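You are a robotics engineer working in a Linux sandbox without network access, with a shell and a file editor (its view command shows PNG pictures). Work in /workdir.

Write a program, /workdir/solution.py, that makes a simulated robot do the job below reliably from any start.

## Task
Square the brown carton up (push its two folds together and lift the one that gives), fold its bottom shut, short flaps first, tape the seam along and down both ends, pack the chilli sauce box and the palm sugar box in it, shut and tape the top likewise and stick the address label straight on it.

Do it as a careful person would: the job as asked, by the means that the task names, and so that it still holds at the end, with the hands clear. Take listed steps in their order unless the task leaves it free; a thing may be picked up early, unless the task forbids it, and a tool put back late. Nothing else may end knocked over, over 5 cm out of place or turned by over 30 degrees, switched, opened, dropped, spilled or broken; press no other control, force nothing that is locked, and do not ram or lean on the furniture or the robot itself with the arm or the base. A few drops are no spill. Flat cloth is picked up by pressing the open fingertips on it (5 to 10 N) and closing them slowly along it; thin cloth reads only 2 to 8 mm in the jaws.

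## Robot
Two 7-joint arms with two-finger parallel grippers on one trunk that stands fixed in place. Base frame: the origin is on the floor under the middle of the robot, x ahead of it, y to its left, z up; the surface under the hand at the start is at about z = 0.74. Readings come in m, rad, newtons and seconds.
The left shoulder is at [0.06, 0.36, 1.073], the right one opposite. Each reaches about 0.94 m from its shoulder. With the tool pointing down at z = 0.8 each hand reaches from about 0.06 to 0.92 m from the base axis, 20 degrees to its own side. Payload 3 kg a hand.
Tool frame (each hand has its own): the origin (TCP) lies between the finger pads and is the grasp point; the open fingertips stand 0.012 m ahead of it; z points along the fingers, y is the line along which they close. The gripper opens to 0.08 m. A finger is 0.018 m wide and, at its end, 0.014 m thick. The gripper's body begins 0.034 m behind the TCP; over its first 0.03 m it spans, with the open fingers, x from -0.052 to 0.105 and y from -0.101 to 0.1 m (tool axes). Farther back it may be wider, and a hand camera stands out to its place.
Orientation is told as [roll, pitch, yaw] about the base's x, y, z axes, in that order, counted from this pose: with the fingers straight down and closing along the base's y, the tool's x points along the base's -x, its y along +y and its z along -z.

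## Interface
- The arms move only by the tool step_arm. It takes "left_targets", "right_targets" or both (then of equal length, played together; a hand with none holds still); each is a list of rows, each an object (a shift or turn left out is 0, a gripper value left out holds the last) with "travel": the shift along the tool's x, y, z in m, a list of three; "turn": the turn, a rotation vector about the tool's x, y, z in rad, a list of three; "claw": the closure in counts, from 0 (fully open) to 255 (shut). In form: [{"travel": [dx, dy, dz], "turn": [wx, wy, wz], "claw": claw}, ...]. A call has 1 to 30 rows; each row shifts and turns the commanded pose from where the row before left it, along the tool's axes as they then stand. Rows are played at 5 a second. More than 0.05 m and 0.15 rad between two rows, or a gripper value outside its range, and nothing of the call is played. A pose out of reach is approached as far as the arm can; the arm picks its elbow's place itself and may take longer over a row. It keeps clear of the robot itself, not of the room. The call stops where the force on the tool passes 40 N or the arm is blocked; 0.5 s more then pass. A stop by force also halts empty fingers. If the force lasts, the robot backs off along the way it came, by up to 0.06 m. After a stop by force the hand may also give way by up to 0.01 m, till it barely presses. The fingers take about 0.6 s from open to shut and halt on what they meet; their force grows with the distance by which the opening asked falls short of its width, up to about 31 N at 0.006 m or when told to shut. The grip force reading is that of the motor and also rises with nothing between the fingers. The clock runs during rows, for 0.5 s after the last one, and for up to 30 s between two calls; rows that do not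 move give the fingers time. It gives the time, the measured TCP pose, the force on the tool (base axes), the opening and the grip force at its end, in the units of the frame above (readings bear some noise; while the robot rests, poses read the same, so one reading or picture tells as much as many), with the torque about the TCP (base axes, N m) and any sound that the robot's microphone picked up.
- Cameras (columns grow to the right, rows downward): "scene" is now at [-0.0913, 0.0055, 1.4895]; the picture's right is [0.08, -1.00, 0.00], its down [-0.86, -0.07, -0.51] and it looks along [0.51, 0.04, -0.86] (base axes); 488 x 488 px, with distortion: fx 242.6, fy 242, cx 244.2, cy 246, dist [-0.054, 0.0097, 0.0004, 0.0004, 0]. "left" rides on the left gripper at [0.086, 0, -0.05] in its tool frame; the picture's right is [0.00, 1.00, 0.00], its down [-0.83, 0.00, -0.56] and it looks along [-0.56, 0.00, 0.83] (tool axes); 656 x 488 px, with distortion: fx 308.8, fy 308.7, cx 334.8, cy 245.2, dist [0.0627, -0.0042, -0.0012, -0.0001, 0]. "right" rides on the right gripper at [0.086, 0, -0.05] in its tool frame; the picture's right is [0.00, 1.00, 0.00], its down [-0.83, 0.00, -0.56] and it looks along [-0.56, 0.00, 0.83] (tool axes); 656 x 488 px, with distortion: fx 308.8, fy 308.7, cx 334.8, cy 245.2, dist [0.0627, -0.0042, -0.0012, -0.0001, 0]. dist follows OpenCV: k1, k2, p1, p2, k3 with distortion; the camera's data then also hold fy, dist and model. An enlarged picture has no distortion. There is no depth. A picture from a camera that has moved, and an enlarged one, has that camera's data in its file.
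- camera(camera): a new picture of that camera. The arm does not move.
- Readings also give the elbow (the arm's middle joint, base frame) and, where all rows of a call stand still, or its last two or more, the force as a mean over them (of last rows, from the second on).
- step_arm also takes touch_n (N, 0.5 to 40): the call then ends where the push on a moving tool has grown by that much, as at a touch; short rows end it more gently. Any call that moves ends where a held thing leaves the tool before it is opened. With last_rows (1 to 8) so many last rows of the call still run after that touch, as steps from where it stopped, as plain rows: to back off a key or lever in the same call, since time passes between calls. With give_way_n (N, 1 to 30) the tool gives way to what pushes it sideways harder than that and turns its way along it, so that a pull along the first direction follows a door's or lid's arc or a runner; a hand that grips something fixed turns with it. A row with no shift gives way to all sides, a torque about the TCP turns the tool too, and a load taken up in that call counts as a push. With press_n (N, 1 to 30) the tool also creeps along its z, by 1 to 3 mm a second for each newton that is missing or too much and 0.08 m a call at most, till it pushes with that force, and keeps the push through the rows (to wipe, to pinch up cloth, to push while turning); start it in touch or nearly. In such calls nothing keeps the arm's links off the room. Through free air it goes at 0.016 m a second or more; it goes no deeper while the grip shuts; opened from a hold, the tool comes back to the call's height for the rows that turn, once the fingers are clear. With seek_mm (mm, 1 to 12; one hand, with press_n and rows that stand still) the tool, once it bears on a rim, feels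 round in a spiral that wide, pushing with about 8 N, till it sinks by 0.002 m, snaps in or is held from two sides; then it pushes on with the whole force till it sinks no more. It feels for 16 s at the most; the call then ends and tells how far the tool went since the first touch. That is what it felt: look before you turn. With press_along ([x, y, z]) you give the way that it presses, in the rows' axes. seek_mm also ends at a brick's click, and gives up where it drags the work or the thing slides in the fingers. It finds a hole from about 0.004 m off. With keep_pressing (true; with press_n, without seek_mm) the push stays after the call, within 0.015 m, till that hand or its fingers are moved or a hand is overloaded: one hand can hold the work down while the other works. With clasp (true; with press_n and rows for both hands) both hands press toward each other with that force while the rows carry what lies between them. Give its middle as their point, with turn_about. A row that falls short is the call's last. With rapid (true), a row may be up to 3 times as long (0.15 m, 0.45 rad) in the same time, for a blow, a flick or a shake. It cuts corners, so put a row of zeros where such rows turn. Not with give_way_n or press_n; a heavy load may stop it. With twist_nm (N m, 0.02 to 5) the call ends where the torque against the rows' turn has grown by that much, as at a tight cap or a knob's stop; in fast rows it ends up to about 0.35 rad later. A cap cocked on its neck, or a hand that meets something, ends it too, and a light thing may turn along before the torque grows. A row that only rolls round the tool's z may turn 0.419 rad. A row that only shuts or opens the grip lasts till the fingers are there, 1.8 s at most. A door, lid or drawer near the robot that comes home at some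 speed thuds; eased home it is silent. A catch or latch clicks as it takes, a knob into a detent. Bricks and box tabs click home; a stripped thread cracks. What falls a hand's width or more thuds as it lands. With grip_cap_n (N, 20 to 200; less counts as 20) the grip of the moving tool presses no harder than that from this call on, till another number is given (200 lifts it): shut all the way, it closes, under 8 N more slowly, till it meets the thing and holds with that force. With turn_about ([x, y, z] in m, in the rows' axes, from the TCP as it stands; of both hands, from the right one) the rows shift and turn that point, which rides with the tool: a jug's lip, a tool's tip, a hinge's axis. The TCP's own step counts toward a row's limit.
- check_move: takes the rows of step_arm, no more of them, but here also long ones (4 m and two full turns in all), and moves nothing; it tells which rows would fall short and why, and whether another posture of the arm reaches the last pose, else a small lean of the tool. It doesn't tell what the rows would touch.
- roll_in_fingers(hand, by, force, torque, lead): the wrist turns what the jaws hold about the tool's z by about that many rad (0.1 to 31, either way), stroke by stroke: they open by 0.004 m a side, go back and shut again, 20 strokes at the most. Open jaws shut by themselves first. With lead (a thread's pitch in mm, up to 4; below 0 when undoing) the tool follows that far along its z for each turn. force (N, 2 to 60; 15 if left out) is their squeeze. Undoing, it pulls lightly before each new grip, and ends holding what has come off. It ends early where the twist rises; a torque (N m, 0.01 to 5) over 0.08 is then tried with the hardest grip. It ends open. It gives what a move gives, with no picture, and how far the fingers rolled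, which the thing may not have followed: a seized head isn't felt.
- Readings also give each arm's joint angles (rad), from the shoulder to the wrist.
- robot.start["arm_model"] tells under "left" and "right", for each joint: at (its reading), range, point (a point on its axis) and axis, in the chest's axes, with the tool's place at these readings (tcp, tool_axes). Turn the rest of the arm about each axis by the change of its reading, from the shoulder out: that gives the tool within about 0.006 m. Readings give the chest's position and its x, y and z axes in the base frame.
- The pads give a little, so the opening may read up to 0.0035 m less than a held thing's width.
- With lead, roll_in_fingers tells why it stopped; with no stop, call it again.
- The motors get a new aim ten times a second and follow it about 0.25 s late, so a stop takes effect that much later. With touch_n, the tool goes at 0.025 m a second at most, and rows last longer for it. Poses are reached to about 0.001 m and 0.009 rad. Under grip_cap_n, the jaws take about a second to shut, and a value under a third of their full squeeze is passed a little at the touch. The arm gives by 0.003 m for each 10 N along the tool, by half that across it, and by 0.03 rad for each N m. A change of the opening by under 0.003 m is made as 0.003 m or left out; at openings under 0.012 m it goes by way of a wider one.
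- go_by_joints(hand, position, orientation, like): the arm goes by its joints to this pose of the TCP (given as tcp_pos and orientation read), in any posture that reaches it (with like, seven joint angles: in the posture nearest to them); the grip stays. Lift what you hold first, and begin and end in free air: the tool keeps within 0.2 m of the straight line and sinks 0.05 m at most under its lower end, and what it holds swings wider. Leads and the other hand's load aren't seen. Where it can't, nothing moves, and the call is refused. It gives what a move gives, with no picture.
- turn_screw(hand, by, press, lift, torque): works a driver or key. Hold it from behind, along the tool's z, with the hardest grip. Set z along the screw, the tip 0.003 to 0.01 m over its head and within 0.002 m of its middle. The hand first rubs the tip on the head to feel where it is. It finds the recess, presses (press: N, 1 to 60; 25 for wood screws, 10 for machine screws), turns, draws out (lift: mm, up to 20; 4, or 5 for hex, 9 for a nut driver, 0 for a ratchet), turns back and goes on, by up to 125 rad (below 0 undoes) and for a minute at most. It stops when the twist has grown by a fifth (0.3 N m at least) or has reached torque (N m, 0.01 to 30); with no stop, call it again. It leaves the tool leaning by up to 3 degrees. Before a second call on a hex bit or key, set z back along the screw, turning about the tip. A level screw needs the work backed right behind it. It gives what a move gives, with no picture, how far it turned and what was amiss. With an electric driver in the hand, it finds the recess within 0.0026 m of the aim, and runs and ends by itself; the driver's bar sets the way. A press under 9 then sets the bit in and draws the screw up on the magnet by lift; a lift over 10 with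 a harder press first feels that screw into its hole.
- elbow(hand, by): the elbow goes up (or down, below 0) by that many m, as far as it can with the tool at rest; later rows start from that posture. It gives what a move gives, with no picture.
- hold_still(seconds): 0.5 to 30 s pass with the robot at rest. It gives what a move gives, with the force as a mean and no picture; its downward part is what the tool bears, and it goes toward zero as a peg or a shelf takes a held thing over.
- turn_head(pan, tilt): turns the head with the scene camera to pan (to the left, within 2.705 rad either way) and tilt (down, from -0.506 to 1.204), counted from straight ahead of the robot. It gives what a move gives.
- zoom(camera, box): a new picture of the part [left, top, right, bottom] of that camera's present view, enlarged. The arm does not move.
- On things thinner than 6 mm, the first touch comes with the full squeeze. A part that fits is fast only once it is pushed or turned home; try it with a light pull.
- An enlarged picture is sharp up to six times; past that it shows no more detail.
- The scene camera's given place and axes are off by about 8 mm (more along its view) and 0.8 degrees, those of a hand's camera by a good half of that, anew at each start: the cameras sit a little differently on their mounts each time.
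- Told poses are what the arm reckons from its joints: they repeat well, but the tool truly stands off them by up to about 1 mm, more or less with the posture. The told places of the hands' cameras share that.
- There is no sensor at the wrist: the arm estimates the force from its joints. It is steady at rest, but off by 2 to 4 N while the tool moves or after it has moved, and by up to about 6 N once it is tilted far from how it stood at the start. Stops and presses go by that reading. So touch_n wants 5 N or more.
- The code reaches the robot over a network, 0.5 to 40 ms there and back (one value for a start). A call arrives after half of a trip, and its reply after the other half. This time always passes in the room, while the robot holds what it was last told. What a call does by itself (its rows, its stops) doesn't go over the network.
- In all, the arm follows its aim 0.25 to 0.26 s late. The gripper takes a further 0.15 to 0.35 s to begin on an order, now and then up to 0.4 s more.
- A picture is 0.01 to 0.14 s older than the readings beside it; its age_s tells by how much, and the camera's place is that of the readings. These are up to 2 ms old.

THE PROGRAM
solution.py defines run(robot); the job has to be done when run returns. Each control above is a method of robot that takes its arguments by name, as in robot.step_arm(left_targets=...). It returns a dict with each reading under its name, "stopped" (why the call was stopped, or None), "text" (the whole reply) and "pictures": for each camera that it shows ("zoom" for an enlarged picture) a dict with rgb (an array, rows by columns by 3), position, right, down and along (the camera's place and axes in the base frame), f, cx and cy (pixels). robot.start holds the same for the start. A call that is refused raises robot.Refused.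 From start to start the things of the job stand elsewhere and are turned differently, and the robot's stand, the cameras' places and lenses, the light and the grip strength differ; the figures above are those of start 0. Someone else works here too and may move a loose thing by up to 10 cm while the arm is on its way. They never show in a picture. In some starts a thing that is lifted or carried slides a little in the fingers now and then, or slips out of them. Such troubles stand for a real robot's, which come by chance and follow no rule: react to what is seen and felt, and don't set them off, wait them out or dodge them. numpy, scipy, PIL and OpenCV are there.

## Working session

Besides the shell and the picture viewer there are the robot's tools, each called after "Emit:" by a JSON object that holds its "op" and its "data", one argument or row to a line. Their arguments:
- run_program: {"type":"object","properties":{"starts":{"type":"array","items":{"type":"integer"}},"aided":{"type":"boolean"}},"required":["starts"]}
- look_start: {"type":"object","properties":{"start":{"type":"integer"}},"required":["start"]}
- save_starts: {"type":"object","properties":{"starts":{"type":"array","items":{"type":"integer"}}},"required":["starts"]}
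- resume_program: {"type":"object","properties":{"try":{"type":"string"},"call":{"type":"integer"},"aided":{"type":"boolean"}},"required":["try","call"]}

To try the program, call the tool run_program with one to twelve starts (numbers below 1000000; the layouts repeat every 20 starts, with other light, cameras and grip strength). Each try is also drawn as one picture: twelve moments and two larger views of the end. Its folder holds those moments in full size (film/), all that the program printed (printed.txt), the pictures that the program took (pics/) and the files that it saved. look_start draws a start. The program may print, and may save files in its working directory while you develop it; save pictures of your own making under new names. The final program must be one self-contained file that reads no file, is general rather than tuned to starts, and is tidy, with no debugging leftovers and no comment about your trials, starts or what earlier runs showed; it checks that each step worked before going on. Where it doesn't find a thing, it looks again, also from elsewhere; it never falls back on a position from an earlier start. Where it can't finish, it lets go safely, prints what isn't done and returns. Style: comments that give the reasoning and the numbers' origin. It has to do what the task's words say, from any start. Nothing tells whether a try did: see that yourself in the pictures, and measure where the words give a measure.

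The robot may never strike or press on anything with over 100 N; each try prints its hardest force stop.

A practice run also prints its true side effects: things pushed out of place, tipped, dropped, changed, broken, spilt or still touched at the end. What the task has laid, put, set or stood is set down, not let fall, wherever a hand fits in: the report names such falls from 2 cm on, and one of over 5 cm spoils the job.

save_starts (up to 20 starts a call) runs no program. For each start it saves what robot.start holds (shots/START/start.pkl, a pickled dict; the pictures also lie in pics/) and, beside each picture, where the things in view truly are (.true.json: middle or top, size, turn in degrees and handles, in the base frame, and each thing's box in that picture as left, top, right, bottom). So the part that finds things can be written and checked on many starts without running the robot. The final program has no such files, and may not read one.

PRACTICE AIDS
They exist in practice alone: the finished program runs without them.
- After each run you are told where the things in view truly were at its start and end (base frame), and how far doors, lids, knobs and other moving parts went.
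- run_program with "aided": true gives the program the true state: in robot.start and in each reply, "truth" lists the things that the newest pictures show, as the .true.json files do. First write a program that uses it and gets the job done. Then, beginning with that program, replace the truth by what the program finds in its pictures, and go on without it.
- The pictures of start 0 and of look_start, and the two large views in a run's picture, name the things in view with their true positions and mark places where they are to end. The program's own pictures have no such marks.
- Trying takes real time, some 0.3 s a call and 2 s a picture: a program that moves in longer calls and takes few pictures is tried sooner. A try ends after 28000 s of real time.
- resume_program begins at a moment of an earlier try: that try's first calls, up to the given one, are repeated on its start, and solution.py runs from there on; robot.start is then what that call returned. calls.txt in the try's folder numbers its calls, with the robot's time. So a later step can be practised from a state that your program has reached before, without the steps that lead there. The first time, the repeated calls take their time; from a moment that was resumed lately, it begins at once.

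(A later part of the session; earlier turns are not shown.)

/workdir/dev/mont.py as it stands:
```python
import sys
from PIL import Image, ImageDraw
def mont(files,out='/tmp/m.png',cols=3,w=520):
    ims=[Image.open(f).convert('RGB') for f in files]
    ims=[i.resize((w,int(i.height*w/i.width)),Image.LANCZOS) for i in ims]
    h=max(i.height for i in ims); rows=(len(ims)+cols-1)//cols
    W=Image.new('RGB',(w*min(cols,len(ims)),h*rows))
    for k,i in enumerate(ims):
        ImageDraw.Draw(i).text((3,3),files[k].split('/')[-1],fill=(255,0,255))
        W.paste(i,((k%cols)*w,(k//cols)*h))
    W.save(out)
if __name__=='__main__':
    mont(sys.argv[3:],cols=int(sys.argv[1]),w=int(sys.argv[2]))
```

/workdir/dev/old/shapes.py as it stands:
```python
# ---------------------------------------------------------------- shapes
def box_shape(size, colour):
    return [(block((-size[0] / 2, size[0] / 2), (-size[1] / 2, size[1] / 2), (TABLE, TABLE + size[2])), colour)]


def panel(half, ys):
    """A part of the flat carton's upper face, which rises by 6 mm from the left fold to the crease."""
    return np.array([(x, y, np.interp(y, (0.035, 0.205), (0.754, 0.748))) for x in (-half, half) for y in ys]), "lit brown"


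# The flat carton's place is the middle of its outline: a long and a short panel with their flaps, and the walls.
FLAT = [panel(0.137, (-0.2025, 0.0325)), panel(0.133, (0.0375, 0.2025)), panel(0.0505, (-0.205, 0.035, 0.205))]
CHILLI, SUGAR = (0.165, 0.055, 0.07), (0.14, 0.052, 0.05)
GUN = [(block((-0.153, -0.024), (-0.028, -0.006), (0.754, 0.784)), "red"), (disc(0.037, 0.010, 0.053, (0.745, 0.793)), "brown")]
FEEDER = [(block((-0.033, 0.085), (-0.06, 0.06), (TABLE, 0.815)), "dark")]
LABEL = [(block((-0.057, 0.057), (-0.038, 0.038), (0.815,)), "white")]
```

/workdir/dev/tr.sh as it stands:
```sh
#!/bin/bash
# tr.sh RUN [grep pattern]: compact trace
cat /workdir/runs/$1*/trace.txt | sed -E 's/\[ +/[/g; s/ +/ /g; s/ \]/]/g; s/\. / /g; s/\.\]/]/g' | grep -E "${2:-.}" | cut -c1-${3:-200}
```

```bash
cd /workdir/dev && cat gun.py; sed -n 1,231p sight.py
```

```text
# ---------------------------------------------------------------- tape gun
# The gun's own axes: u from the handle to the roller, v across (it tapes toward -v), w up as it lies.
HANDLE_WIDTH = 0.022
HANDLE_FRONT = np.array([-0.0225, -0.017, 0.015])  # the upper edge of its end at the roll
ROLLER = np.array([0.1415, -0.0495, 0.0])
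GUN_TOE = np.array([0.1535, -0.0495, -0.029])
GUN_POSTURE = (1.0, 0.6, -1.65, 2.4, 1.5, 1.0, 1.25)  # elbow inward: the wrist then has the range for the gun's half turn


class Grip:
    """How the right hand holds the gun, which has slid `slide` out of the fingers since it was taken."""
    # The fingers slant from -w toward u, the camera on the w side.  Beyond about 45 degrees the handle would meet the palm.
    AXES = rot(Y, -43) @ down(180)

    def __init__(self, slide=0.0):
        self.slide, self.tcp = slide, np.array([-0.095 - slide, -0.017, 0.005])

    def hand(self, point, where, axes):
        """The hand's pose that has the gun's `point` at `where`, with the gun's axes as given."""
        return where + axes @ (self.tcp - point), axes @ self.AXES


def see_grip(arms, eyes):
    """How far the gun has slid, from where the red handle ends in the hand's picture."""
    if arms.width("right") < HANDLE_WIDTH / 2:
        raise Slipped("the gun slipped")
    picture, (p, R) = eyes.look("right"), arms.pose("right")
    slides = np.arange(-0.02, 0.03, 0.0005)
    line = p + (HANDLE_FRONT + slides[:, None] * X - Grip().tcp) @ Grip.AXES @ R.T
    redness = picture.profiles("plain red", picture.project(line)[None])[0]
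    slide = slides[np.argmin(redness > redness[0] / 2)]
    # Where that end is not in its line, the fingers are near the other one.
    return Grip(slide if slide > -0.008 else 0.05)


def raising_way(gun, heading, grip):
    """From the gun lying at `gun` to upright, its toe on the table for as long as it would droop."""
    toe = gun(*GUN_TOE[:2], TABLE + 0.0005)
    pivot = within("right", toe, 0.645)  # should it slip and topple, it then stays within reach
    way = []
    for pitch, swing, slide, lift in (
            (0, 0, 0, 0), (10, 0, 0.3, 0), (18, 0.03, 0.7, 0), (26, 0.08, 1, 0), (33, 0.15, 1, 0), (40, 0.23, 1, 0), (48, 0.31, 1, 0), (55, 0.4, 1, 0),
            (62, 0.48, 1, 0), (69, 0.56, 1, 0.001), (76, 0.68, 1, 0.008), (83, 0.82, 1, 0.02), (90, 1, 1, 0.04)):
        axes = rot(Z, gun.yaw + swing * (heading + 180 - gun.yaw)) @ rot(Y, pitch)
        way.append(grip.hand(GUN_TOE, toe + slide * (pivot - toe) + lift * Z, axes))
    return way


def grip_gun(arms, eyes, gun):
    def hand(place):
        return Grip().hand(np.zeros(3), place(0, 0, GUN_MID), place.axes)

    def look(place):
        arms.swing("right", raised(hand(place), 0.25), GUN_POSTURE)
        arms.go("right", raised(hand(place), 0.14, claw(0.06)))
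        return eyes.look("right")

    for _ in range(3):
        pose = hand(eyes.approach("right", gun, look))
        arms.go("right", raised(pose, 0.035))
        if not arms.go("right", pose, step=0.005, touch_n=12) and abs(arms.grip("right", SHUT) - HANDLE_WIDTH) < 0.003:
            return
        arms.grip("right", OPEN)
        arms.withdraw("right")
        eyes.find(gun, ["right"])
    raise Trouble("the gun's handle does not come between the fingers")


def put_gun(arms, home, heading, grip):
    with suppress(Short):  # the wrist may come to its end a little early; the gun then sinks the rest of the way
        arms.go("right", raising_way(home, heading, grip)[::-1], step=0.03)


WRIST_RANGE = (-100, 175)  # the headings that the right hand reaches as it points down


def reaching(p, yaw):
    """The right hand pointing down at p; beyond 0.75 m it leans, which brings its wrist nearer to the shoulder."""
    out = at_height(p, 0) - SHOULDER["right"]
    return p, rot(np.cross(out, Z), np.clip(200 * (np.linalg.norm(out) - 0.75), 0, 20)) @ down(yaw)


def move_gun(arms, place, goal, spot, width):
    """Take the gun from above at `spot` and carry it just over the table; tells whether the wrist allowed all of the turn."""
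    heading = wrap(place.yaw - 80) + 80
    yaw = heading if heading < WRIST_RANGE[1] else heading - 180
    pose = reaching(place(spot), yaw)
    arms.go("right", [(arms.aim["right"][0], down(yaw), claw(min(width + 0.03, 0.08))),
                      (at_height(within("right", pose[0], 0.8), 0.93), pose[1]), raised(pose, 0.045)])
    if arms.go("right", pose, step=0.005, touch_n=12) or abs(arms.grip("right", SHUT) - width) > 0.007:
        raise Slipped("the gun does not come between the fingers")
    turn = max(goal.yaw - heading, WRIST_RANGE[0] - yaw)
    before = goal.origin - 0.05 * X * (abs(turn) > 30)  # so that it swings clear of the leaflet
    way = [(place.origin, 0), *((before, turn * share) for share in np.linspace(0, 1, 5)), (goal.origin, turn)]
    way = [reaching(Place(*p[:2], heading + turned)(spot), yaw + turned) for p, turned in way]
    arms.go("right", [raised(pose, 0.012) for pose in way], step=0.03)
    arms.go("right", way[-1], step=0.004)
    return yaw == heading


def tilt_gun(arms, place, edge, angles, lift=0.0):
    """Tilt the held gun about its edge at y = `edge` of `place`, rising by `lift` on the way, and let it go."""
    (p, R), pivot = arms.aim["right"], place(0, edge, TABLE)
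    arms.go("right", [(pivot + tilt @ (p - pivot) + lift * angle / angles[-1] * Z, tilt @ R)
                      for angle in angles for tilt in [rot(place.axes @ X, angle)]], step=0.01)
    arms.grip("right", OPEN)
    arms.shift("right", -0.06 * arms.aim["right"][1][:, 2], step=0.008)


def right_gun(arms, eyes, gun, home):
    """Do the next thing that it takes to get the fallen gun home and face up."""
    place = eyes.approach("right", gun, lambda place: eyes.look_down("right", place.origin, 0, 1.03))
    if gun.shape is GUN:
        move_gun(arms, place, home, (-0.055, -0.017, GUN_MID + 0.005), HANDLE_WIDTH)
    elif gun.shape is GUN_OVER:
        # Tilted over the roll's rim, it comes to stand on the roll; the lift keeps the level hand's body off the table.
        goal = Place(*home.origin[:2], -45)
        if move_gun(arms, place, goal, (-0.06, 0.017, GUN_MID), HANDLE_WIDTH):
            tilt_gun(arms, goal, -0.063, np.arange(10, 81, 10), 0.022)
    else:
        # Held by its roll's top and tilted well past its balance, it sinks onto its plate.
        side = -1 if gun.shape is GUN_ON_ROLLER else 1
        goal = home.moved(0, 0.075 * side)
        if move_gun(arms, place, goal, (0.03, -0.002 * side, 0.833), 0.053):
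            tilt_gun(arms, goal, -0.027 * side, side * np.arange(10, 51, 10))


def lay_strip(arms, carton, rim, grip, until):
    """Roll the tape up the right end wall, over the edge and along the seam to y = `until`."""
    def roll(*points, step):
        """Each point: the roller's axis along the seam and over the top, and the handle's lean ahead of upright."""
        arms.go("right", carton.way([
            grip.hand(ROLLER, np.array([0, y, rim + 2 * BOARD + z]),
                      np.column_stack([(0, -sin(lean), -cos(lean)), (0, -cos(lean), sin(lean)), -X]))
            for y, z, lean in points]), step=step)

    # The roller (radius 12 mm) comes up to the wall in small steps, till the tape is heard to take: the carton is too
    # light for a harder push.  At -62 degrees the roller is what touches first.
    wall = -(HALF_LONG + BOARD + 0.012)
    landing = -0.112  # the tape pulls the roller back by up to 8 mm, and it would catch on the flaps' edge
    try:
        roll((wall - 0.03, -0.04, -30), (wall - 0.015, -0.04, -62), step=0.03)
        for y in np.arange(wall - 0.006, wall + 0.012, 0.0015):
            roll((y, -0.04, -62), step=0.0015)
            if arms.heard("rip"):
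                break
        roll((y + 0.001, -0.039, -62), (y + 0.001, 0, -62), step=0.004)
        roll((y, 0.014, -55), (y + 0.008, 0.02, -25), (landing, 0.018, 5), step=0.015)
        for z in (0.009, 0.007, 0.005):
            roll((landing, 0.018, 5), (landing, z, 5), step=0.003)
            roll((-0.06, z, 5), step=0.01)
            if arms.heard("rip"):
                break
            roll((-0.06, 0.018, 5), step=0.01)
        else:
            until = -0.06
        if until > -0.06:  # the tape now holds the flaps, so the left hand can make way
            arms.go("left", [arms.shifted("left", carton.axes @ (0, 0.02, 0.05)), (carton(0, 0.42, rim + 0.125), carton.axes @ leaning(Y, 20))])
            roll((until, z, 5), step=0.012)
        roll((until, 0.03, 0), (-0.2, 0.04, -10), step=0.025)
    except Blocked:
        arms.shift("right", carton.axes @ (0, -0.02, 0.03), step=0.01)
        roll((-0.2, 0.04, -10), step=0.025)


def tape_lies(arms, eyes, carton, rim, until):
    """Whether the tape, a deeper orange than the board, runs from down the right end along the seam to `until`."""
    arms.go("right", carton.way([(np.array([0, -0.21, rim + 0.12]), leaning(-Y, 11), OPEN)]))
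    picture = eyes.look("right")
    arms.withdraw("right")
    line = [(-HALF_LONG - BOARD, rim - z) for z in (0.028, 0.02, 0.012)] + [(y, rim + BOARD) for y in np.arange(-0.11, until, 0.01)]
    across = np.array([[(x, y, z) for x in (-0.045, -0.011, 0.011, 0.045)] for y, z in line])
    depth = picture.read(picture.chroma.sum(2), picture.project(carton.points(across)))
    return np.all(np.abs(depth @ (-0.5, 0.5, 0.5, -0.5)) > 0.12)
# ---------------------------------------------------------------- pictures
# Hue is the angle of (log R/G, log G/B) against the grey table, in degrees.
HUES = {"red": (-45, 28), "plain red": (-45, 28), "brown": (33, 68), "lit brown": (33, 68), "yellow": (66, 120), "warm": (-45, 68)}
CELL = 0.004


class Picture:
    """A camera's picture; `mount` is the shift (m) and turn (rad) of the true camera against the told one."""

    def __init__(self, data, mount):
        self.mount = mount
        self.position = np.array(data["position"])
        self.axes = np.column_stack([data[axis] for axis in ("right", "down", "along")])
        self.focal = np.array([data["f"], data.get("fy", data["f"])])
        self.middle = np.array([data["cx"], data["cy"]])
        self.lens = data.get("dist", np.zeros(4))[:4]
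        self.size = np.array(data["rgb"].shape[1::-1])
        rgb = cv2.GaussianBlur(data["rgb"].astype(np.float32), (0, 0), 0.7) + 4
        self.chroma = -np.diff(np.log(rgb), axis=2)
        self.warmth = (rgb[..., 0] - rgb[..., 2]) / (rgb[..., 0] + rgb[..., 2])
        self.light = rgb.mean(2)
        self.glare = np.clip((self.light - 170) / 50, 0, 1)
        self.burnt = rgb[..., 0] > 250  # in full sun the red channel is cut off, which turns brown toward yellow
        # Colours are told against the table, which fills the plainer half of the space before the robot.
        pixels = self.project(grid(np.arange(0.4, 0.85, 0.01), np.arange(-0.75, 0.35, 0.01), TABLE))
        pixels = pixels[self.holds(pixels)].astype(int)
        chroma, light = self.chroma[pixels[:, 1], pixels[:, 0]], self.light[pixels[:, 1], pixels[:, 0]]
        plain = np.argsort(chroma.sum(1))[:len(pixels) // 2]
        self.grey, self.table_light = (np.median(chroma[plain], 0), np.median(light[plain])) if len(plain) else (0, 128)
        self.grey_warmth = np.tanh(np.sum(self.grey) / 2)

    def project(self, points):
        p = ((points - self.position) @ self.axes - self.mount[:3]) @ Rotation.from_rotvec(self.mount[3:]).as_matrix()
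        depth = np.maximum(p[..., 2], 0.01)
        x, y = p[..., 0] / depth, p[..., 1] / depth
        k1, k2, p1, p2 = self.lens
        r2 = np.minimum(x * x + y * y, 4)
        bulge = 1 + k1 * r2 + k2 * r2 * r2
        return self.middle + self.focal * np.stack([x * bulge + 2 * p1 * x * y + p2 * (r2 + 2 * x * x),
                                                    y * bulge + 2 * p2 * x * y + p1 * (r2 + 2 * y * y)], -1)

    def scale(self, points):
        """Pixels per metre at these points."""
        return self.focal[0] / np.maximum((points - self.position) @ self.axes[:, 2], 0.01)

    def holds(self, pixels):
        return np.all((pixels >= 1) & (pixels < self.size - 2), -1)

    def read(self, image, pixels):
        return ndimage.map_coordinates(image, [pixels[..., 1], pixels[..., 0]], order=1, mode="nearest")

    def shows(self, colour):
        """Where the picture has this colour, from 0 to 1; glare on the glossy things leaves only a tint."""
        a, b = np.moveaxis(self.chroma - self.grey, 2, 0)
        if colour == "white":
            return np.clip(0.5 + np.log(self.light / self.table_light) / 2, 0, 1) * np.clip(2 - np.hypot(a, b) / 0.2, 0, 1)
        hue, (low, high) = np.degrees(np.arctan2(b, a)), HUES[colour]
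        depth = np.hypot(a, b) * (1 if "brown" in colour else 1 + 2 * self.glare)
        return np.clip((depth - 0.14) / 0.12, 0, 1) * ((hue > low) & (hue < high + 25 * self.burnt * ("brown" in colour)))

    def profiles(self, colour, lines):
        """Along lines of pixels that run out of a thing: a measure that falls by about 1 at its edge."""
        light, warmth = self.read(self.light, lines), self.read(self.warmth, lines) - self.grey_warmth
        if colour == "white":
            return 2 * light / light.max(1, keepdims=True)
        if colour == "lit brown":  # only the upper face counts, not the shaded board below it
            return 4 * warmth * light / light.max(1, keepdims=True)
        if colour == "brown":
            return 4 * warmth
        redness = 1.5 * self.read((self.chroma - self.grey) @ (1, -1), lines)  # tells red from wood
        if colour == "plain red":
            return np.maximum(redness, 0)
        # The boxes' white print and stripes belong to them too.
        return np.clip(np.maximum(redness if colour == "red" else 3 * warmth, 2.5 * np.log(light / light[:, -1:]) - 0.2), 0, 1)


def grid(xs, ys, z):
    return np.stack(np.broadcast_arrays(xs[:, None], ys[None, :], z), -1)


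def block(xs, ys, zs):
    return np.array([(x, y, z) for x in xs for y in ys for z in zs])


def disc(x, y, radius, zs):
    return np.array([(x + radius * cos(a), y + radius * sin(a), z) for a in range(0, 360, 15) for z in zs])


def hull(points):
    """Indices of the convex outline of points in a plane, counter-clockwise."""
    return cv2.convexHull(np.float32(points), returnPoints=False)[:, 0]


def depth_in(polygon, points):
    """How far the points lie inside a convex, counter-clockwise polygon (below 0: outside)."""
    sides = np.roll(polygon, -1, 0) - polygon
    inward = np.column_stack([-sides[:, 1], sides[:, 0]]) / np.linalg.norm(sides, axis=1)[:, None]
    return (points @ inward.T - (polygon * inward).sum(1)).min(-1)


def around(place, reach):
    return [(middle - reach, middle + reach) for middle in place.origin[:2]]


# A shape is a list of convex parts (corners, colour) in its own place; a part without a colour only hides others.

def search(picture, shape, xs, ys, yaws):
    """Up to four places, the best first, where the shape's colours stand out from what is round them."""
    reach = int(max(np.abs(corners[:, :2]).max() for corners, _ in shape) * 1.42 / CELL) + 5
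    xs, ys = (np.arange(low - reach * CELL, high + reach * CELL, CELL) for low, high in (xs, ys))
    solids = []
    for corners, colour in shape:
        if colour:
            # A cell is filled if the colour shows at both the part's foot and its top above that cell.
            image = picture.shows(colour)
            levels = [picture.project(grid(xs, ys, z)) for z in (corners[:, 2].min(), corners[:, 2].max())]
            solid = np.min([picture.read(image, px) * picture.holds(px) for px in levels], 0)
            solids.append((corners[hull(corners[:, :2])], np.float32(solid)))
    cells = grid(*[np.arange(-reach, reach + 1) * CELL] * 2, 0)
    scores = np.zeros((len(yaws), len(xs) - 2 * reach, len(ys) - 2 * reach))
    for score, yaw in zip(scores, yaws):
        for foot, solid in solids:
            depth = depth_in(foot[:, :2], (cells @ rot(Z, yaw))[..., :2])
            inside, ring = depth > 0.001, (depth < -0.004) & (depth > -0.016)
            score += cv2.matchTemplate(solid, np.float32(inside / inside.sum() - ring / ring.sum()), cv2.TM_CCORR) / len(solids)
    best = scores.max(0)
    peaks = np.argwhere((best == ndimage.maximum_filter(best, 35)) & (best > 0.15))
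    return [Place(xs[i + reach], ys[j + reach], yaws[scores[:, i, j].argmax()])
            for i, j in sorted(peaks, key=lambda peak: -best[tuple(peak)])[:4]]


def outline(picture, shape, place):
    """Points 4 mm apart on the shape's outline in the picture, their outward normals there and their colours."""
    rings = []
    for corners, _ in shape:
        pixels = picture.project(place.points(corners))
        order = hull(pixels)
        rings.append((corners[order], pixels[order]))
    points, normals, colours = [], [], []
    for (corners, pixels), (_, colour) in zip(rings, shape):
        for a, b, side in zip(corners, np.roll(corners, -1, 0), np.roll(pixels, -1, 0) - pixels) if colour else ():
            count = round(np.linalg.norm(b - a) / CELL)
            if count < 2 or not side.any():
                continue
            along, normal = a + (b - a) * (np.arange(count)[:, None] + 0.5) / count, unit([side[1], -side[0]])
            seen, out = picture.project(place.points(along)), picture.scale(place.points(along))[:, None] * normal
            free = picture.holds(seen)
            for other in (ring for _, ring in rings if ring is not pixels):
                free &= (depth_in(other, seen + 0.0005 * out) < 0) & (depth_in(other, seen + 0.008 * out) < 0)
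            points += list(along[free])
            normals += [normal] * free.sum()
            colours += [colour] * free.sum()
    return np.reshape(points, (-1, 3)), np.reshape(normals, (-1, 2)), np.array(colours)


class Edges:
    """Where the picture has the steepest edge within `reach` (m) of each point of a shape's outline."""

    def __init__(self, picture, shape, place, reach):
        points, normals, colours = outline(picture, shape, place)
        self.picture, self.count = picture, len(points)
        pixels, scale = picture.project(place.points(points)), picture.scale(place.points(points))
        steps = np.linspace(-1.25, 1.25, 41) * np.maximum(reach * scale, 3)[:, None]
        lines = pixels[:, None] + steps[..., None] * normals[:, None]
        profile = np.zeros(steps.shape)
        for colour in set(colours):
            profile[colours == colour] = picture.profiles(colour, lines[colours == colour])
        fall = -ndimage.gaussian_filter1d(profile, 1.5, axis=1, order=1, mode="nearest")
        rows, peak = np.arange(len(points)), 4 + fall[:, 4:-4].argmax(1)
        before, top, after = (fall[rows, peak + i] for i in (-1, 0, 1))
        offset = steps[rows, peak] + (steps[:, 1] - steps[:, 0]) * (after - before) / np.maximum(2 * (2 * top - before - after), 1e-6)
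        contrast = profile[rows, np.maximum(peak - 8, 0)] - profile[rows, np.minimum(peak + 8, 40)]
        found = (contrast > 0.2) & (top >= before) & (top >= after)
        self.points, self.normals, self.scale = points[found], normals[found], scale[found]
        self.pixels = (pixels + offset[:, None] * normals)[found]

    def misses(self, place):
        """How far (m) the outline at this place lies from the edges found."""
        return ((self.picture.project(place.points(self.points)) - self.pixels) * self.normals).sum(1) / self.scale

    def hits(self, place):
        return np.sum(np.abs(self.misses(place)) < 0.0025)


def fit(pictures, shape, place, reaches=(0.012, 0.006, 0.004)):
    """Move the shape onto its edges in the pictures; also gives the share of the outline that then lies on one."""
    for reach in reaches:
        edges = [Edges(picture, shape, place, reach) for picture in pictures]

        def misses(change):
            # The weak pull toward the start settles what the edges leave open.
            return np.concatenate([e.misses(place.changed(*change * place.SLACK)) for e in edges] + [3e-5 * change])

        place = place.changed(*optimize.least_squares(misses, 0 * place.SLACK, loss="cauchy", f_scale=reach / 4).x * place.SLACK)
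    return place, sum(e.hits(place) for e in edges) / max(sum(e.count for e in edges), 20)


def best_of(picture, shape, guesses, **how):
    return max((fit([picture], shape, guess, **how) for guess in guesses), key=lambda result: result[1])


def adjust(views, shape, place):
    """Find the cameras' mounts, and with them the shape's true place, from views (camera, picture, place seen)."""
    cameras = {camera: picture.mount for camera, picture, _ in views}
    # The stated errors of the mounts (8 mm and 0.8 degrees; hands: 0.6 of that) weigh against edges good to 3 mm,
    # since the points along one edge err together.
    spread = np.concatenate([np.repeat((0.008, 0.014), 3) * (1 if camera == "scene" else 0.6) for camera in cameras])
    edges = [Edges(picture, shape, seen, 0.01) for _, picture, seen in views]
    values = np.concatenate([[*place.origin[:2], place.yaw], *cameras.values()])

    def misses(values):
        for mount, part in zip(cameras.values(), values[3:].reshape(-1, 6)):
            mount[:] = part
        return np.concatenate([e.misses(Place(*values[:3])) for e in edges] + [0.003 * values[3:] / spread])

    for reach in (0.01, 0.005, 0.004):
        values = optimize.least_squares(misses, values, loss="soft_l1", f_scale=reach / 4, x_scale="jac").x
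        misses(values)
        edges = [Edges(picture, shape, Place(*values[:3]), max(reach / 2, 0.004)) for _, picture, _ in views]
    return Place(*values[:3]), min(e.hits(Place(*values[:3])) / max(e.count, 20) for e in edges)


def table_edges(picture):
    """x of the table's front edge, where it gets darker, and y of its left one, where the grey gives way to wood."""
    xs, ys = np.arange(0.15, 0.65, 0.002), np.arange(-0.45, 0.2, 0.005)
    light = np.log(np.median(picture.read(picture.light, picture.project(grid(xs, ys, TABLE))), 1))
    # Before the top's edge come 15 mm of its shaded side, then the darker floor.
    front = xs[20 + np.argmax(2 * light[22:] - light[18:-4] - light[:-22] - np.abs(light[22:] - np.log(picture.table_light)))]
    xs, ys = front + np.arange(0.03, 0.35, 0.005), np.arange(0, 0.75, 0.002)
    warm = picture.read(picture.warmth, picture.project(grid(xs, ys, TABLE))) > picture.grey_warmth + 0.1
    return front, ys[np.cumsum(warm.mean(0) - 0.6).argmin()] - 0.01
```

```bash
cd /workdir/dev && ./tr.sh 099_start419 | awk '/# STEP 5/,/# STEP 6/' | cut -c1-190; ./tr.sh 099_start411 | tail -14 | cut -c1-190; ./tr.sh 099_start400 | tail -32 | cut -c1-170
```

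```text
# STEP 5 pack the chilli sauce box call 264
265 zoom find guesses:637 scene
# find chilli (0.6083, 0.1723, -29.1 deg) err -2.9 -2.5 0.9 0.87
266 485 step grip_box approach:681 l[0.608 0.171 0.89] F[0 3 1] w0.0797 q[0.2 0.3 0.1 2.1 -0.1 0.7 -0.1] 
267 camera grip_box approach:681 left
# approach chilli (0.6110, 0.1715, -29.6 deg) err -0.1 -1.8 0.4 0.99
268 486 step pack_box grip_box:1236 l[0.61 0.169 0.836] F[0 2 -0] w0.0797 q[0.2 0.5 0.1 2.1 -0.1 0.6 -0.1] 
269 487 step pack_box grip_box:1238 l[0.611 0.17 0.807] F[-0 3 -1] w0.0797 q[0.2 0.5 0.1 2.1 -0.1 0.5 -0.1] 
270 489 step pack_box grip_box:1239 l[0.611 0.17 0.807] F[2 3 -0] w0.0550 q[0.2 0.5 0.1 2.1 -0.1 0.5 -0.1] 
271 496 step pack_box:1272 l[0.472 -0.255 0.9] F[-4 -2 7] w0.0550 q[0.8 0.8 0.3 1.4 -0.5 1 0.1] 
272 498 step pack_box:1272 l[0.481 -0.252 0.853] F[-2 2 9] w0.0550 q[0.9 0.9 0.2 1.4 -0.6 1 0.1] 
273 499 step pack_box:1275 l[0.48 -0.251 0.852] F[1 4 -0] w0.0550 q[0.9 0.9 0.2 1.3 -0.6 1 0.1] stopped in row 1 (left hand): the force on the tool changed by as much as was asked; the comma
274 500 step pack_box:1276 l[0.48 -0.251 0.852] F[-0 1 1] w0.0630 q[0.9 0.9 0.2 1.3 -0.6 1 0.1] 
275 502 step pack_box:1277 l[0.475 -0.252 0.881] F[-1 2 -0] w0.0630 q[0.9 0.8 0.2 1.4 -0.6 1 0.1] 
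276 503 step pack_box:1278 l[0.454 -0.259 0.92] F[1 4 0] w0.0630 q[0.7 0.8 0.4 1.4 -0.3 1 -0] 
277 504 step packed:1284 l[0.452 -0.258 1.02] F[1 1 -1] w0.0800 q[0.7 0.7 0.4 1.3 -0.3 1.2 -0.1] 
278 camera packed:1285 left
279 505 step see_carton withdraw:232 l[0.452 -0.258 1.049] F[-2 4 -2] w0.0800 q[0.7 0.6 0.4 1.2 -0.3 1.3 -0.1] 
280 508 go_b see_carton withdraw:233 l[0.42 0.33 1.08] F[1 3 1] w0.0800 q[0.1 -0.6 0 2.6 0 1.1 0.1] 
281 zoom loc locate:698 scene
# locate upright with its flaps spread carton (0.4435, -0.2487, 28.4 deg) skew -1.2 0.97
# STEP 6 pack the palm sugar box call 281
443 820 step take_label:1306 l[0.719 0.002 0.836] F[-4 0 1] w0.0365 q[0 1 0.7 1.6 -1.8 0.9 0.4] 
444 821 step take_label:1308 l[0.723 0.003 0.841] F[1 -0 9] w0.0003 q[0 1 0.7 1.6 -1.8 0.9 0.4] 
445 822 step take_label:1309 l[0.723 0.003 0.841] F[2 -0 9] w0.0003 q[0 1 0.7 1.6 -1.8 0.9 0.4] 
446 827 step take_label:1310 l[0.788 0.023 0.987] F[1 0 -2] w0.0003 q[-0 1.1 1 0.9 -1 1.4 -0.5] 
447 831 step lay_label:1316 l[0.601 -0.226 0.945] F[-2 3 2] w0.0003 q[-0.1 1.4 1.3 1.4 -1.3 0.8 -1.7] 
448 836 step lay_label:1317 l[0.595 -0.195 0.876] F[-0 -1 8] w0.0003 q[-0.2 1.4 1.2 1.5 -1.3 0.6 -1.6] 
449 838 step lay_label:1319 l[0.596 -0.195 0.876] F[-2 1 2] w0.0142 q[-0.2 1.4 1.2 1.5 -1.3 0.6 -1.6] 
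450 840 step lay_label:1320 l[0.585 -0.145 0.895] F[-2 2 1] w0.0142 q[-0.3 1.3 1.3 1.7 -1.3 0.6 -1.6] 
451 844 step press_label:1328 l[0.606 -0.257 0.88] F[-1 4 0] w0.0302 q[0.7 1.4 0.9 0.4 -0.9 1.4 -0.6] 
452 zoom :0 scene
453 845 step :0 l[0.606 -0.257 0.88] F[-1 4 0] w0.0795 q[0.7 1.4 0.9 0.4 -0.9 1.4 -0.6] 
454 846 step withdraw:232 l[0.605 -0.255 0.943] F[-1 2 1] w0.0795 q[0.7 1.3 0.9 0.4 -0.9 1.4 -0.6] 
455 851 go_b withdraw:233 l[0.42 0.33 1.08] F[0 2 2] w0.0795 q[0 -0.6 0 2.6 0 1.1 0.1] 
456 851 step :0 r[0.45 -0.52 1.14] F[-0 -0 -0] w0.0800 q[-0.3 -0.4 -0.1 2.3 -0 1.2 -0.4] 
34 30 step park_box grip_box:1236 l[0.464 0.192 0.834] F[-0 -1 2] w0.0800 q[0.1 0.2 0.3 2.6 -0.1 0.4 0.6] 
35 32 step park_box grip_box:1238 l[0.463 0.192 0.822] F[-1 1 4] w0.0800 q[0.1 0.2 0.2 2.6 -0.2 0.3 0.7] stopped in row 5 (left hand): the force on the tool changed by as
36 33 step park_box grip_box:1241 l[0.463 0.192 0.822] F[-0 1 2] w0.0800 q[0.1 0.2 0.2 2.6 -0.2 0.3 0.7] 
37 34 step grip_box withdraw:232 l[0.463 0.193 1.05] F[-2 -1 -0] w0.0800 q[0.1 -0.3 0.3 2.5 0.1 1 0.5] 
38 36 go_b grip_box withdraw:233 l[0.419 0.33 1.08] F[-1 -0 0] w0.0800 q[0 -0.6 0 2.6 0 1.1 0.1] 
39 zoom find guesses:637 scene
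40 camera guesses pictures:629 scene
41 zoom find guesses:643 scene
# find chilli (0.5114, 0.2770, 8.2 deg) err 0.4 -0.0 0.2 0.96
42 38 step grip_box approach:681 l[0.511 0.276 0.89] F[1 0 1] w0.0800 q[0 0.1 0.1 2.5 -0 0.5 0.3] 
43 camera grip_box approach:681 left
# approach chilli (0.5120, 0.2771, 8.0 deg) err 1.0 -0.1 0.0 0.99
44 39 step park_box grip_box:1236 l[0.513 0.276 0.836] F[-1 1 0] w0.0800 q[0 0.2 0.1 2.5 -0.1 0.4 0.4] 
45 41 step park_box grip_box:1238 l[0.513 0.277 0.802] F[-1 -0 1] w0.0800 q[0.1 0.3 0.1 2.5 -0.1 0.3 0.4] stopped in row 8 (left hand): the force on the tool passed its l
46 42 step park_box grip_box:1241 l[0.513 0.277 0.802] F[-0 -0 2] w0.0800 q[0.1 0.3 0.1 2.5 -0.1 0.3 0.4] 
47 43 step grip_box withdraw:232 l[0.512 0.278 1.05] F[1 0 -1] w0.0800 q[0 -0.2 0.1 2.4 0 1 0.3] 
48 45 go_b grip_box withdraw:233 l[0.42 0.33 1.08] F[1 -1 -1] w0.0800 q[0 -0.6 0 2.6 0 1.1 0.1] 
49 zoom find guesses:637 scene
# find chilli (0.5114, 0.2770, 8.2 deg) err 0.4 -0.1 0.2 0.97
50 47 step grip_box approach:681 l[0.511 0.277 0.89] F[-1 -1 1] w0.0800 q[0 0.1 0.1 2.5 -0 0.5 0.3] 
51 camera grip_box approach:681 left
# approach chilli (0.5118, 0.2773, 7.9 deg) err 0.8 0.2 -0.1 0.99
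52 48 step park_box grip_box:1236 l[0.511 0.277 0.835] F[-1 -0 1] w0.0800 q[0 0.2 0.1 2.5 -0.1 0.4 0.4] 
53 50 step park_box grip_box:1238 l[0.512 0.277 0.802] F[-1 -1 1] w0.0800 q[0.1 0.3 0.1 2.5 -0.1 0.3 0.4] stopped in row 8 (left hand): the force on the tool changed by a
54 51 step park_box grip_box:1241 l[0.512 0.277 0.802] F[-1 -0 1] w0.0800 q[0.1 0.3 0.1 2.5 -0.1 0.3 0.4] 
55 53 step grip_box withdraw:232 l[0.511 0.279 1.05] F[0 -0 0] w0.0800 q[0 -0.2 0.1 2.4 0 1 0.3] 
56 54 go_b grip_box withdraw:233 l[0.42 0.33 1.08] F[-1 -1 -0] w0.0800 q[0 -0.6 0 2.6 0 1.1 0.1] 
57 zoom find guesses:637 scene
# find chilli (0.5114, 0.2769, 8.2 deg) err 0.4 -0.2 0.2 0.97
58 zoom :0 scene
59 55 step :0 l[0.42 0.33 1.08] F[-1 -1 -0] w0.0800 q[0 -0.6 0 2.6 0 1.1 0.1] 
60 56 step :0 r[0.45 -0.52 1.14] F[1 -1 -1] w0.0800 q[-0.3 -0.4 -0.1 2.3 -0 1.2 -0.4] 
```

```bash
cd /workdir/dev && cat ikset.py lib.py parkset.py; ./tr.sh 101_start410 | grep -E "shut_flaps" | cut -c1-210 | head -40
```

```text
from lib import *
from kin import ARM
G=mods('core.py','sight.py','shapes.py','plan.py','eyes.py','carton.py','flaps.py','gun.py'); globals().update({k:v for k,v in G.items() if not k.startswith('__')})
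L=pickle.load(open('layouts.pkl','rb')); W=pickle.load(open('works.pkl','rb')); np.set_printoptions(precision=2,suppress=True,linewidth=200)
def way2(gun,carton,grip,px,py):
    toe=gun(*GUN_TOE[:2],TABLE+.0005); a=carton.local(toe); way=[]
    for pitch, swing, back, lift in (
            (0, 0, 0, 0), (10, 0, 0.3, 0), (18, 0.03, 0.7, 0), (26, 0.08, 1, 0), (33, 0.15, 1, 0), (40, 0.23, 1, 0), (48, 0.31, 1, 0), (55, 0.4, 1, 0),
            (62, 0.48, 1, 0), (69, 0.56, 1, 0.001), (76, 0.68, 1, 0.008), (83, 0.82, 1, 0.02), (90, 1, 1, 0.04)):
        axes = rot(Z, gun.yaw + swing * (carton.yaw + 180 - gun.yaw)) @ rot(Y, pitch); s=np.clip((pitch-18)/50,0,1)
        way.append(grip.hand(GUN_TOE, carton(a[0]+back*(px-a[0]),a[1]+s*(py-a[1]),a[2]+lift), axes))
    return way
def roll(carton,rim,pts): return carton.way([Grip().hand(ROLLER, np.array([0, y, rim + 2 * BOARD + z]),np.column_stack([(0, -sin(lean), -cos(lean)), (0, -cos(lean), sin(lean)), -X])) for y,z,lean in pts])
A=ARM['right']
if __name__=='__main__':
  for i in (0,1,2,6,7,10,12,14,17,19):
    gun=Place(*L[i]['gun']); c=Place(*W[i][1]); print(i,gun,c)
    for name,way in [('old',raising_way(gun,c.yaw,Grip()))]+[(p,way2(gun,c,Grip(),*p)) for p in((0.03,-.25),(0.08,-0.28))]:
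        q,e=A.ik(*raised(way[0],.25),np.array(GUN_POSTURE),it=60,null=0)
        w,m,out=A.path([raised(way[0],.1)]+way+roll(c,RIM_UPRIGHT,[(-.166,-.04,-30),(-.14,-.04,-62)]),q)
        print('   ',name,'err %.3f'%w,m,'elbow y max %.2f'%max(A.fk(o[1])[2][3][1] for o in out),'zmin %.2f'%min(A.fk(o[1])[2][3][2] for o in out))
import json,glob,pickle,sys,time
import numpy as np, cv2
from PIL import Image
def mods(*fs):
    G={}
    exec(compile('\n\n'.join(open('/workdir/dev/'+f).read() for f in fs),'mods','exec'),G); return G
def data(f):
    p=json.load(open(f.replace('.png','.json'))); p={k:(np.array(v,float) if isinstance(v,list) else v) for k,v in p.items()}
    p['rgb']=np.array(Image.open(f).convert('RGB')); return p
def things(pat): return {t['name']:t for f in sorted(glob.glob(pat))[::-1] for t in json.load(open(f))['things']}
def tile(ims,cols,out='/tmp/m.png'):
    h=max(i.shape[0] for i in ims); w=max(i.shape[1] for i in ims); ims=[np.pad(i,((0,h-i.shape[0]),(0,w-i.shape[1]),(0,0))) for i in ims]
    ims+=[ims[0]*0]*(-len(ims)%cols); Image.fromarray(np.vstack([np.hstack(ims[i:i+cols]) for i in range(0,len(ims),cols)])).save(out)
def draw(G,d,pic,shape,place,k=1,im=None,reach=0.004):
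    if im is None: im=cv2.resize(d['rgb'],None,fx=k,fy=k,interpolation=cv2.INTER_CUBIC)
    P,_,_=G['outline'](pic,shape,place); e=G['Edges'](pic,shape,place,reach)
    for px,c in((pic.project(place.points(P)),(0,255,255)),(e.pixels,(255,0,255))):
        for u in px: cv2.circle(im,tuple(int(v) for v in ((u+.5)*k-.5)*16),12,c,-1,cv2.LINE_AA,4)
    return im
from lib import *
G=mods('core.py','sight.py','shapes.py','plan.py','eyes.py','boxes.py'); globals().update({k:v for k,v in G.items() if not k.startswith('__')})
L=pickle.load(open('layouts.pkl','rb')); E=pickle.load(open('edges.pkl','rb'))
def choose2(box, taken, others, front, left):
    def cost(place):
        foot, fingers = footprint(box.shape, place), [place.points(patch((-0.02, 0.02), (-0.06, 0.06)))]
        room = min(gap(foot, taken + others), gap(fingers, others) + 0.01, foot[0][:, 0].min() - front+0.01, left - foot[0][:, 1].max()+0.01)
        return np.linalg.norm(place.origin - box.place.origin) + 0.001 * abs(place.yaw + 45) + 20 * max(0.025 - room, 0)
    return min((P for x in np.arange(0.04, 0.5, 0.015) for y in np.arange(0.04, 0.25, 0.015)
                for yaw in (-90, -60, -30, 0, 15) for P in[Place(front + x, left - y, yaw)] if np.linalg.norm(P.origin-SHOULDER['left'])<0.77), key=cost)
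def one(i):
    l=L[i]; lab=Place(*l['label']); gun=Place(*l['gun']); flat=Place(*l['flat']); e=(E[i][0],E[i][1]+0.005)
    fixed=footprint(FEEDER,lab)+footprint(GUN,gun); w=choose_work_place(e[0],fixed); goal=w.moved(0,-0.085)
    c,s=Box('c',CHILLI,'red'),Box('s',SUGAR,'yellow'); c.other,s.other=s,c; c.place=Place(*l['chilli']); s.place=Place(*l['sugar'])
    way=[footprint(FLAT_ROUGH,flat.toward(goal,sh))[0] for sh in np.linspace(0,1,5)]; o=''; fixed=fixed+footprint(LABEL,lab)
    im=np.full((330,480,3),255,np.uint8); px=lambda P:np.int32(np.column_stack([(e[1]+.03-P[:,1])*500,(e[0]+.62-P[:,0])*500]))
    def dr(ps,col,t=1): [cv2.polylines(im,[px(p)],True,col,t) for p in ps]
    dr([patch((e[0],e[0]+.6),(e[1]-1.2,e[1]))],(0,0,0)); dr(fixed,(0,0,255)); dr(placed(w,WORK_ROOM+WRIST_ROOM),(0,160,0)); dr(way,(200,150,100)); dr(c.footprint(),(255,0,0)); dr(s.footprint(),(200,200,0))
    tc,ts=placed(w,WORK_ROOM+WRIST_ROOM)+way,placed(w,WORK_ROOM)+way
    if MODE:
        cs=c.place if gap(c.footprint(),tc)>=.005 else choose2(c,tc,fixed,*e); ts=ts+footprint(c.shape,cs)
    for box,taken in((s,ts),(c,tc)):
        if gap(box.footprint(),taken)<.005:
            others=fixed+box.other.footprint(); box.place=choose2(box,taken,others,*e)
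            o+=' %s %s gaps %.3f %.3f r %.2f'%(box.name,box.place,gap(box.footprint(),taken),gap(box.footprint(),others),np.linalg.norm(box.place.origin-SHOULDER['left']))
    dr(c.footprint(),(255,0,0),3); dr(s.footprint(),(200,200,0),3); cv2.putText(im,str(i),(5,25),0,.8,(0,0,0))
    return '%d %s %s'%(i,w,o),im
MODE=int(sys.argv[1]); from multiprocessing import Pool
R=Pool(2).map(one,[2,3,6,10,11,13,14,15,16,18,12,7]); print(*[r[0] for r in R],sep='\n'); tile([r[1] for r in R],3)
317 553 go_b shut_flaps:994 l[0.496 0.08 1.1] F[-0 -0 -0] w0.0801 q[-0.7 -0.5 1 2.5 1.7 1.2 -2] 
318 558 go_b shut_flaps:994 r[0.628 -0.443 1.1] F[-3 2 -2] w0.0000 q[-1.5 0.8 1.7 1.9 -0.8 1.4 -3] 
319 560 step shut_flaps:995 l[0.532 -0.018 0.903] F[-0 -2 -1] w0.0000 q[-1.6 -0.6 2.1 2.3 2.2 1.1 -2.3] r[0.618 -0.261 0.921] F[-1 2 -1] w0.0798 q[-1 0.8 1.3 2.1 -1 1.1 -2.6] 
320 561 step shut_flaps:996 l[0.536 -0.034 0.9] F[0 0 0] w0.0000 q[-1.6 -0.7 2.1 2.2 2.2 1.1 -2.3] r[0.613 -0.243 0.923] F[-0 2 -2] w0.0798 q[-1 0.8 1.3 2.1 -0.9 1.1 -2.6] 
321 563 step shut_flaps:996 l[0.54 -0.046 0.893] F[-1 3 3] w0.0000 q[-1.6 -0.7 2.1 2.2 2.2 1.1 -2.3] r[0.607 -0.224 0.921] F[0 -3 -3] w0.0801 q[-1 0.8 1.3 2.1 -0.9 1.1 -2.5] 
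322 564 step shut_flaps:996 l[0.543 -0.059 0.883] F[-0 3 9] w0.0000 q[-1.6 -0.7 2.2 2.2 2.2 1.1 -2.3] r[0.603 -0.206 0.914] F[0 -5 -1] w0.0801 q[-0.9 0.8 1.3 2.1 -1 1.1 -2.5] 
323 565 step shut_flaps:996 l[0.544 -0.062 0.872] F[0 0 10] w0.0000 q[-1.6 -0.8 2.2 2.1 2.3 1.1 -2.3] r[0.6 -0.195 0.907] F[-1 -2 0] w0.0801 q[-0.9 0.8 1.3 2.1 -1 1 -2.5] 
324 566 step shut_flaps:996 l[0.545 -0.066 0.865] F[2 -2 11] w0.0000 q[-1.6 -0.8 2.2 2.1 2.3 1.1 -2.3] r[0.598 -0.186 0.9] F[0 -4 2] w0.0801 q[-0.9 0.8 1.3 2.1 -1 1 -2.5] 
325 567 step shut_flaps:996 l[0.545 -0.067 0.859] F[1 0 8] w0.0000 q[-1.6 -0.8 2.2 2.1 2.3 1.1 -2.3] r[0.596 -0.18 0.892] F[-2 -3 2] w0.0801 q[-0.8 0.8 1.3 2.1 -1 1 -2.4] 
326 569 step shut_flaps:996 l[0.545 -0.067 0.858] F[1 0 8] w0.0000 q[-1.6 -0.8 2.2 2.1 2.3 1.1 -2.3] r[0.594 -0.169 0.874] F[0 -1 3] w0.0801 q[-0.8 0.9 1.2 2.1 -1 1 -2.4] 
327 570 step shut_flaps:996 l[0.545 -0.067 0.856] F[-0 -2 2] w0.0000 q[-1.6 -0.8 2.2 2.1 2.3 1.1 -2.3] r[0.592 -0.163 0.855] F[1 0 5] w0.0801 q[-0.8 0.9 1.2 2.1 -1.1 1 -2.4] 
328 571 step shut_flaps:1004 l[0.53 -0.01 0.894] F[-1 -0 -0] w0.0000 q[-1.6 -0.6 2.1 2.3 2.2 1.1 -2.3] 
329 573 step shut_flaps withdraw:240 l[0.53 -0.009 1.05] F[1 -2 -1] w0.0000 q[-1.1 -0.2 1.6 2.3 1.8 0.8 -2.1] 
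330 576 go_b shut_flaps withdraw:241 l[0.42 0.33 1.08] F[2 0 -1] w0.0000 q[0 -0.6 0 2.6 0 1.1 0.1] 
331 580 go_b shut_flaps:1006 l[0.354 -0.128 1.004] F[0 -1 -0] w0.0000 q[-0.5 0.6 1.5 2.4 -1.9 0.5 1.5] 
332 582 step shut_flaps:1007 l[0.355 -0.128 0.892] F[1 -0 0] w0.0000 q[-0.3 0.8 1.2 2.3 -2.3 0.6 1.8] 
333 583 step shut_flaps:1008 l[0.376 -0.136 0.877] F[-12 4 10] w0.0000 q[-0.2 0.8 1.2 2.3 -2.3 0.6 1.7] 
334 584 step shut_flaps:1008 l[0.39 -0.134 0.891] F[1 -1 -0] w0.0000 q[-0.3 0.8 1.2 2.3 -2.3 0.6 1.7] 
335 586 step shut_flaps:1008 l[0.409 -0.13 0.911] F[-2 -2 1] w0.0000 q[-0.3 0.8 1.2 2.2 -2.2 0.5 1.6] 
336 587 step shut_flaps:1008 l[0.435 -0.122 0.921] F[-1 1 -2] w0.0000 q[-0.3 0.8 1.2 2.2 -2.1 0.5 1.6] 
337 588 step shut_flaps:1008 l[0.46 -0.116 0.915] F[0 -1 1] w0.0000 q[-0.3 0.8 1.1 2.2 -2.1 0.4 1.5] 
338 590 step shut_flaps:1008 l[0.479 -0.112 0.903] F[1 -2 4] w0.0000 q[-0.3 0.9 1.1 2.1 -2.2 0.4 1.5] 
339 593 step shut_flaps:1010 r[0.675 -0.224 0.963] F[-0 3 1] w0.0599 q[-0.8 0.7 1.1 1.8 -0.5 1 -1.3] 
340 594 step shut_flaps:1011 l[0.493 -0.109 0.886] F[2 -2 6] w0.0000 q[-0.3 0.9 1.1 2.1 -2.2 0.6 1.6] 
341 595 step shut_flaps:1011 l[0.5 -0.108 0.862] F[4 -3 6] w0.0000 q[-0.2 0.9 1.1 2.1 -2.2 0.7 1.8] 
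342 597 step shut_flaps:1018 r[0.721 -0.21 0.894] F[1 2 -0] w0.0599 q[-0.6 0.9 1 1.6 -0.6 1 -1.3] 
343 599 step shut_flaps:1019 r[0.67 -0.222 0.916] F[3 1 -2] w0.0602 q[-0.8 0.8 1.1 1.9 -0.6 0.9 -1.3] 
344 600 step shut_flaps:1019 r[0.655 -0.227 0.926] F[1 2 -3] w0.0602 q[-0.8 0.7 1.1 1.9 -0.6 0.9 -1.3] 
345 601 step shut_flaps:1019 r[0.636 -0.231 0.93] F[3 2 -0] w0.0602 q[-0.9 0.7 1.2 2 -0.5 0.9 -1.3] 
346 602 step shut_flaps:1019 r[0.612 -0.238 0.924] F[1 3 -1] w0.0602 q[-1 0.7 1.2 2.1 -0.5 0.9 -1.3] 
347 604 step shut_flaps:1019 r[0.592 -0.243 0.905] F[3 3 4] w0.0602 q[-1 0.7 1.2 2.2 -0.5 0.8 -1.3] 
348 605 step shut_flaps:1019 r[0.58 -0.246 0.881] F[-1 1 6] w0.0599 q[-1 0.7 1.2 2.2 -0.6 0.7 -1.3] 
349 606 step shut_flaps:1019 r[0.577 -0.247 0.861] F[-4 1 4] w0.0594 q[-1 0.7 1.1 2.3 -0.6 0.7 -1.3] 
350 607 step shut_flaps:1021 l[0.476 -0.093 0.9] F[0 1 -0] w0.0000 q[-0.3 0.8 1.2 2.2 -2.1 0.7 1.8] 
351 609 step shut_flaps withdraw:240 l[0.475 -0.094 1.049] F[2 0 -1] w0.0000 q[-0.6 0.6 1.5 2.2 -1.7 0.6 1.5] 
352 612 go_b shut_flaps withdraw:241 l[0.42 0.33 1.08] F[3 0 -1] w0.0000 q[0 -0.6 0 2.6 0 1.1 0.1] 
353 615 step shut_flaps hold_seam:1030 l[0.537 -0.074 0.865] F[2 1 1] w0.0605 q[0.4 0.5 0.3 2.1 0.2 0.3 -0.8] 
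354 617 step shut_flaps hold_seam:1033 l[0.537 -0.074 0.86] F[-1 2 7] w0.0602 q[0.4 0.5 0.3 2.1 0.2 0.3 -0.8] 
355 618 step shut_flaps:1024 r[0.586 -0.275 0.939] F[-1 4 -2] w0.0599 q[-1.2 0.6 1.3 2.2 -0.5 0.9 -1.4] 
```

```bash
cd /workdir; ls runs/099_start419/pics | awk -F_ '{print $1}' | uniq | tr '\n' ' ' | tail -c 600; echo; ls runs/099_start419/pics | tail -30 | tr '\n' ' '; grep -n "" runs/099_start419/calls.txt | sed -n 262,283p | cut -c1-100
```

```text
000 006 007 008 009 011 014 019 021 024 025 026 027 028 029 030 031 032 033 034 036 048 049 050 051 052 065 066 067 068 069 070 071 102 121 132 158 161 168 186 193 194 197 201 225 231 238 253 260 261 263 268 294 305 306 308 320 323 324 326 337 340 346 
260_zoom.json 260_zoom.png 261_zoom.json 261_zoom.png 263_right.json 263_right.png 268_zoom.json 268_zoom.png 294_zoom.json 294_zoom.png 305_zoom.json 305_zoom.png 306_zoom.json 306_zoom.png 308_left.json 308_left.png 320_left.json 320_left.png 323_zoom.json 323_zoom.png 324_zoom.json 324_zoom.png 326_left.json 326_left.png 337_left.json 337_left.png 340_zoom.json 340_zoom.png 346_zoom.json 346_zoom.png 262:262 478.7 s step_arm
263:263 482.3 s go_by_joints
264:264 482.3 s zoom
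265:265 482.4 s zoom
266:266 484.8 s step_arm
267:267 484.8 s camera
268:268 485.7 s step_arm
269:269 487.4 s step_arm
270:270 489.1 s step_arm
271:271 496.2 s step_arm
272:272 497.9 s step_arm
273:273 498.6 s step_arm
274:274 500.0 s step_arm
275:275 501.7 s step_arm
276:276 503.0 s step_arm
277:277 504.5 s step_arm
278:278 504.5 s camera
279:279 505.2 s step_arm
280:280 508.2 s go_by_joints
281:281 508.2 s zoom
282:282 508.2 s zoom
283:283 510.6 s step_arm
```

```bash
cd /workdir; rm -f /tmp/m.png; P=runs/099_start419/pics; python3 dev/mont.py 2 600 $P/305_zoom.png $P/308_left.png $P/320_left.png $P/323_zoom.png
```

```text
(no output)
```

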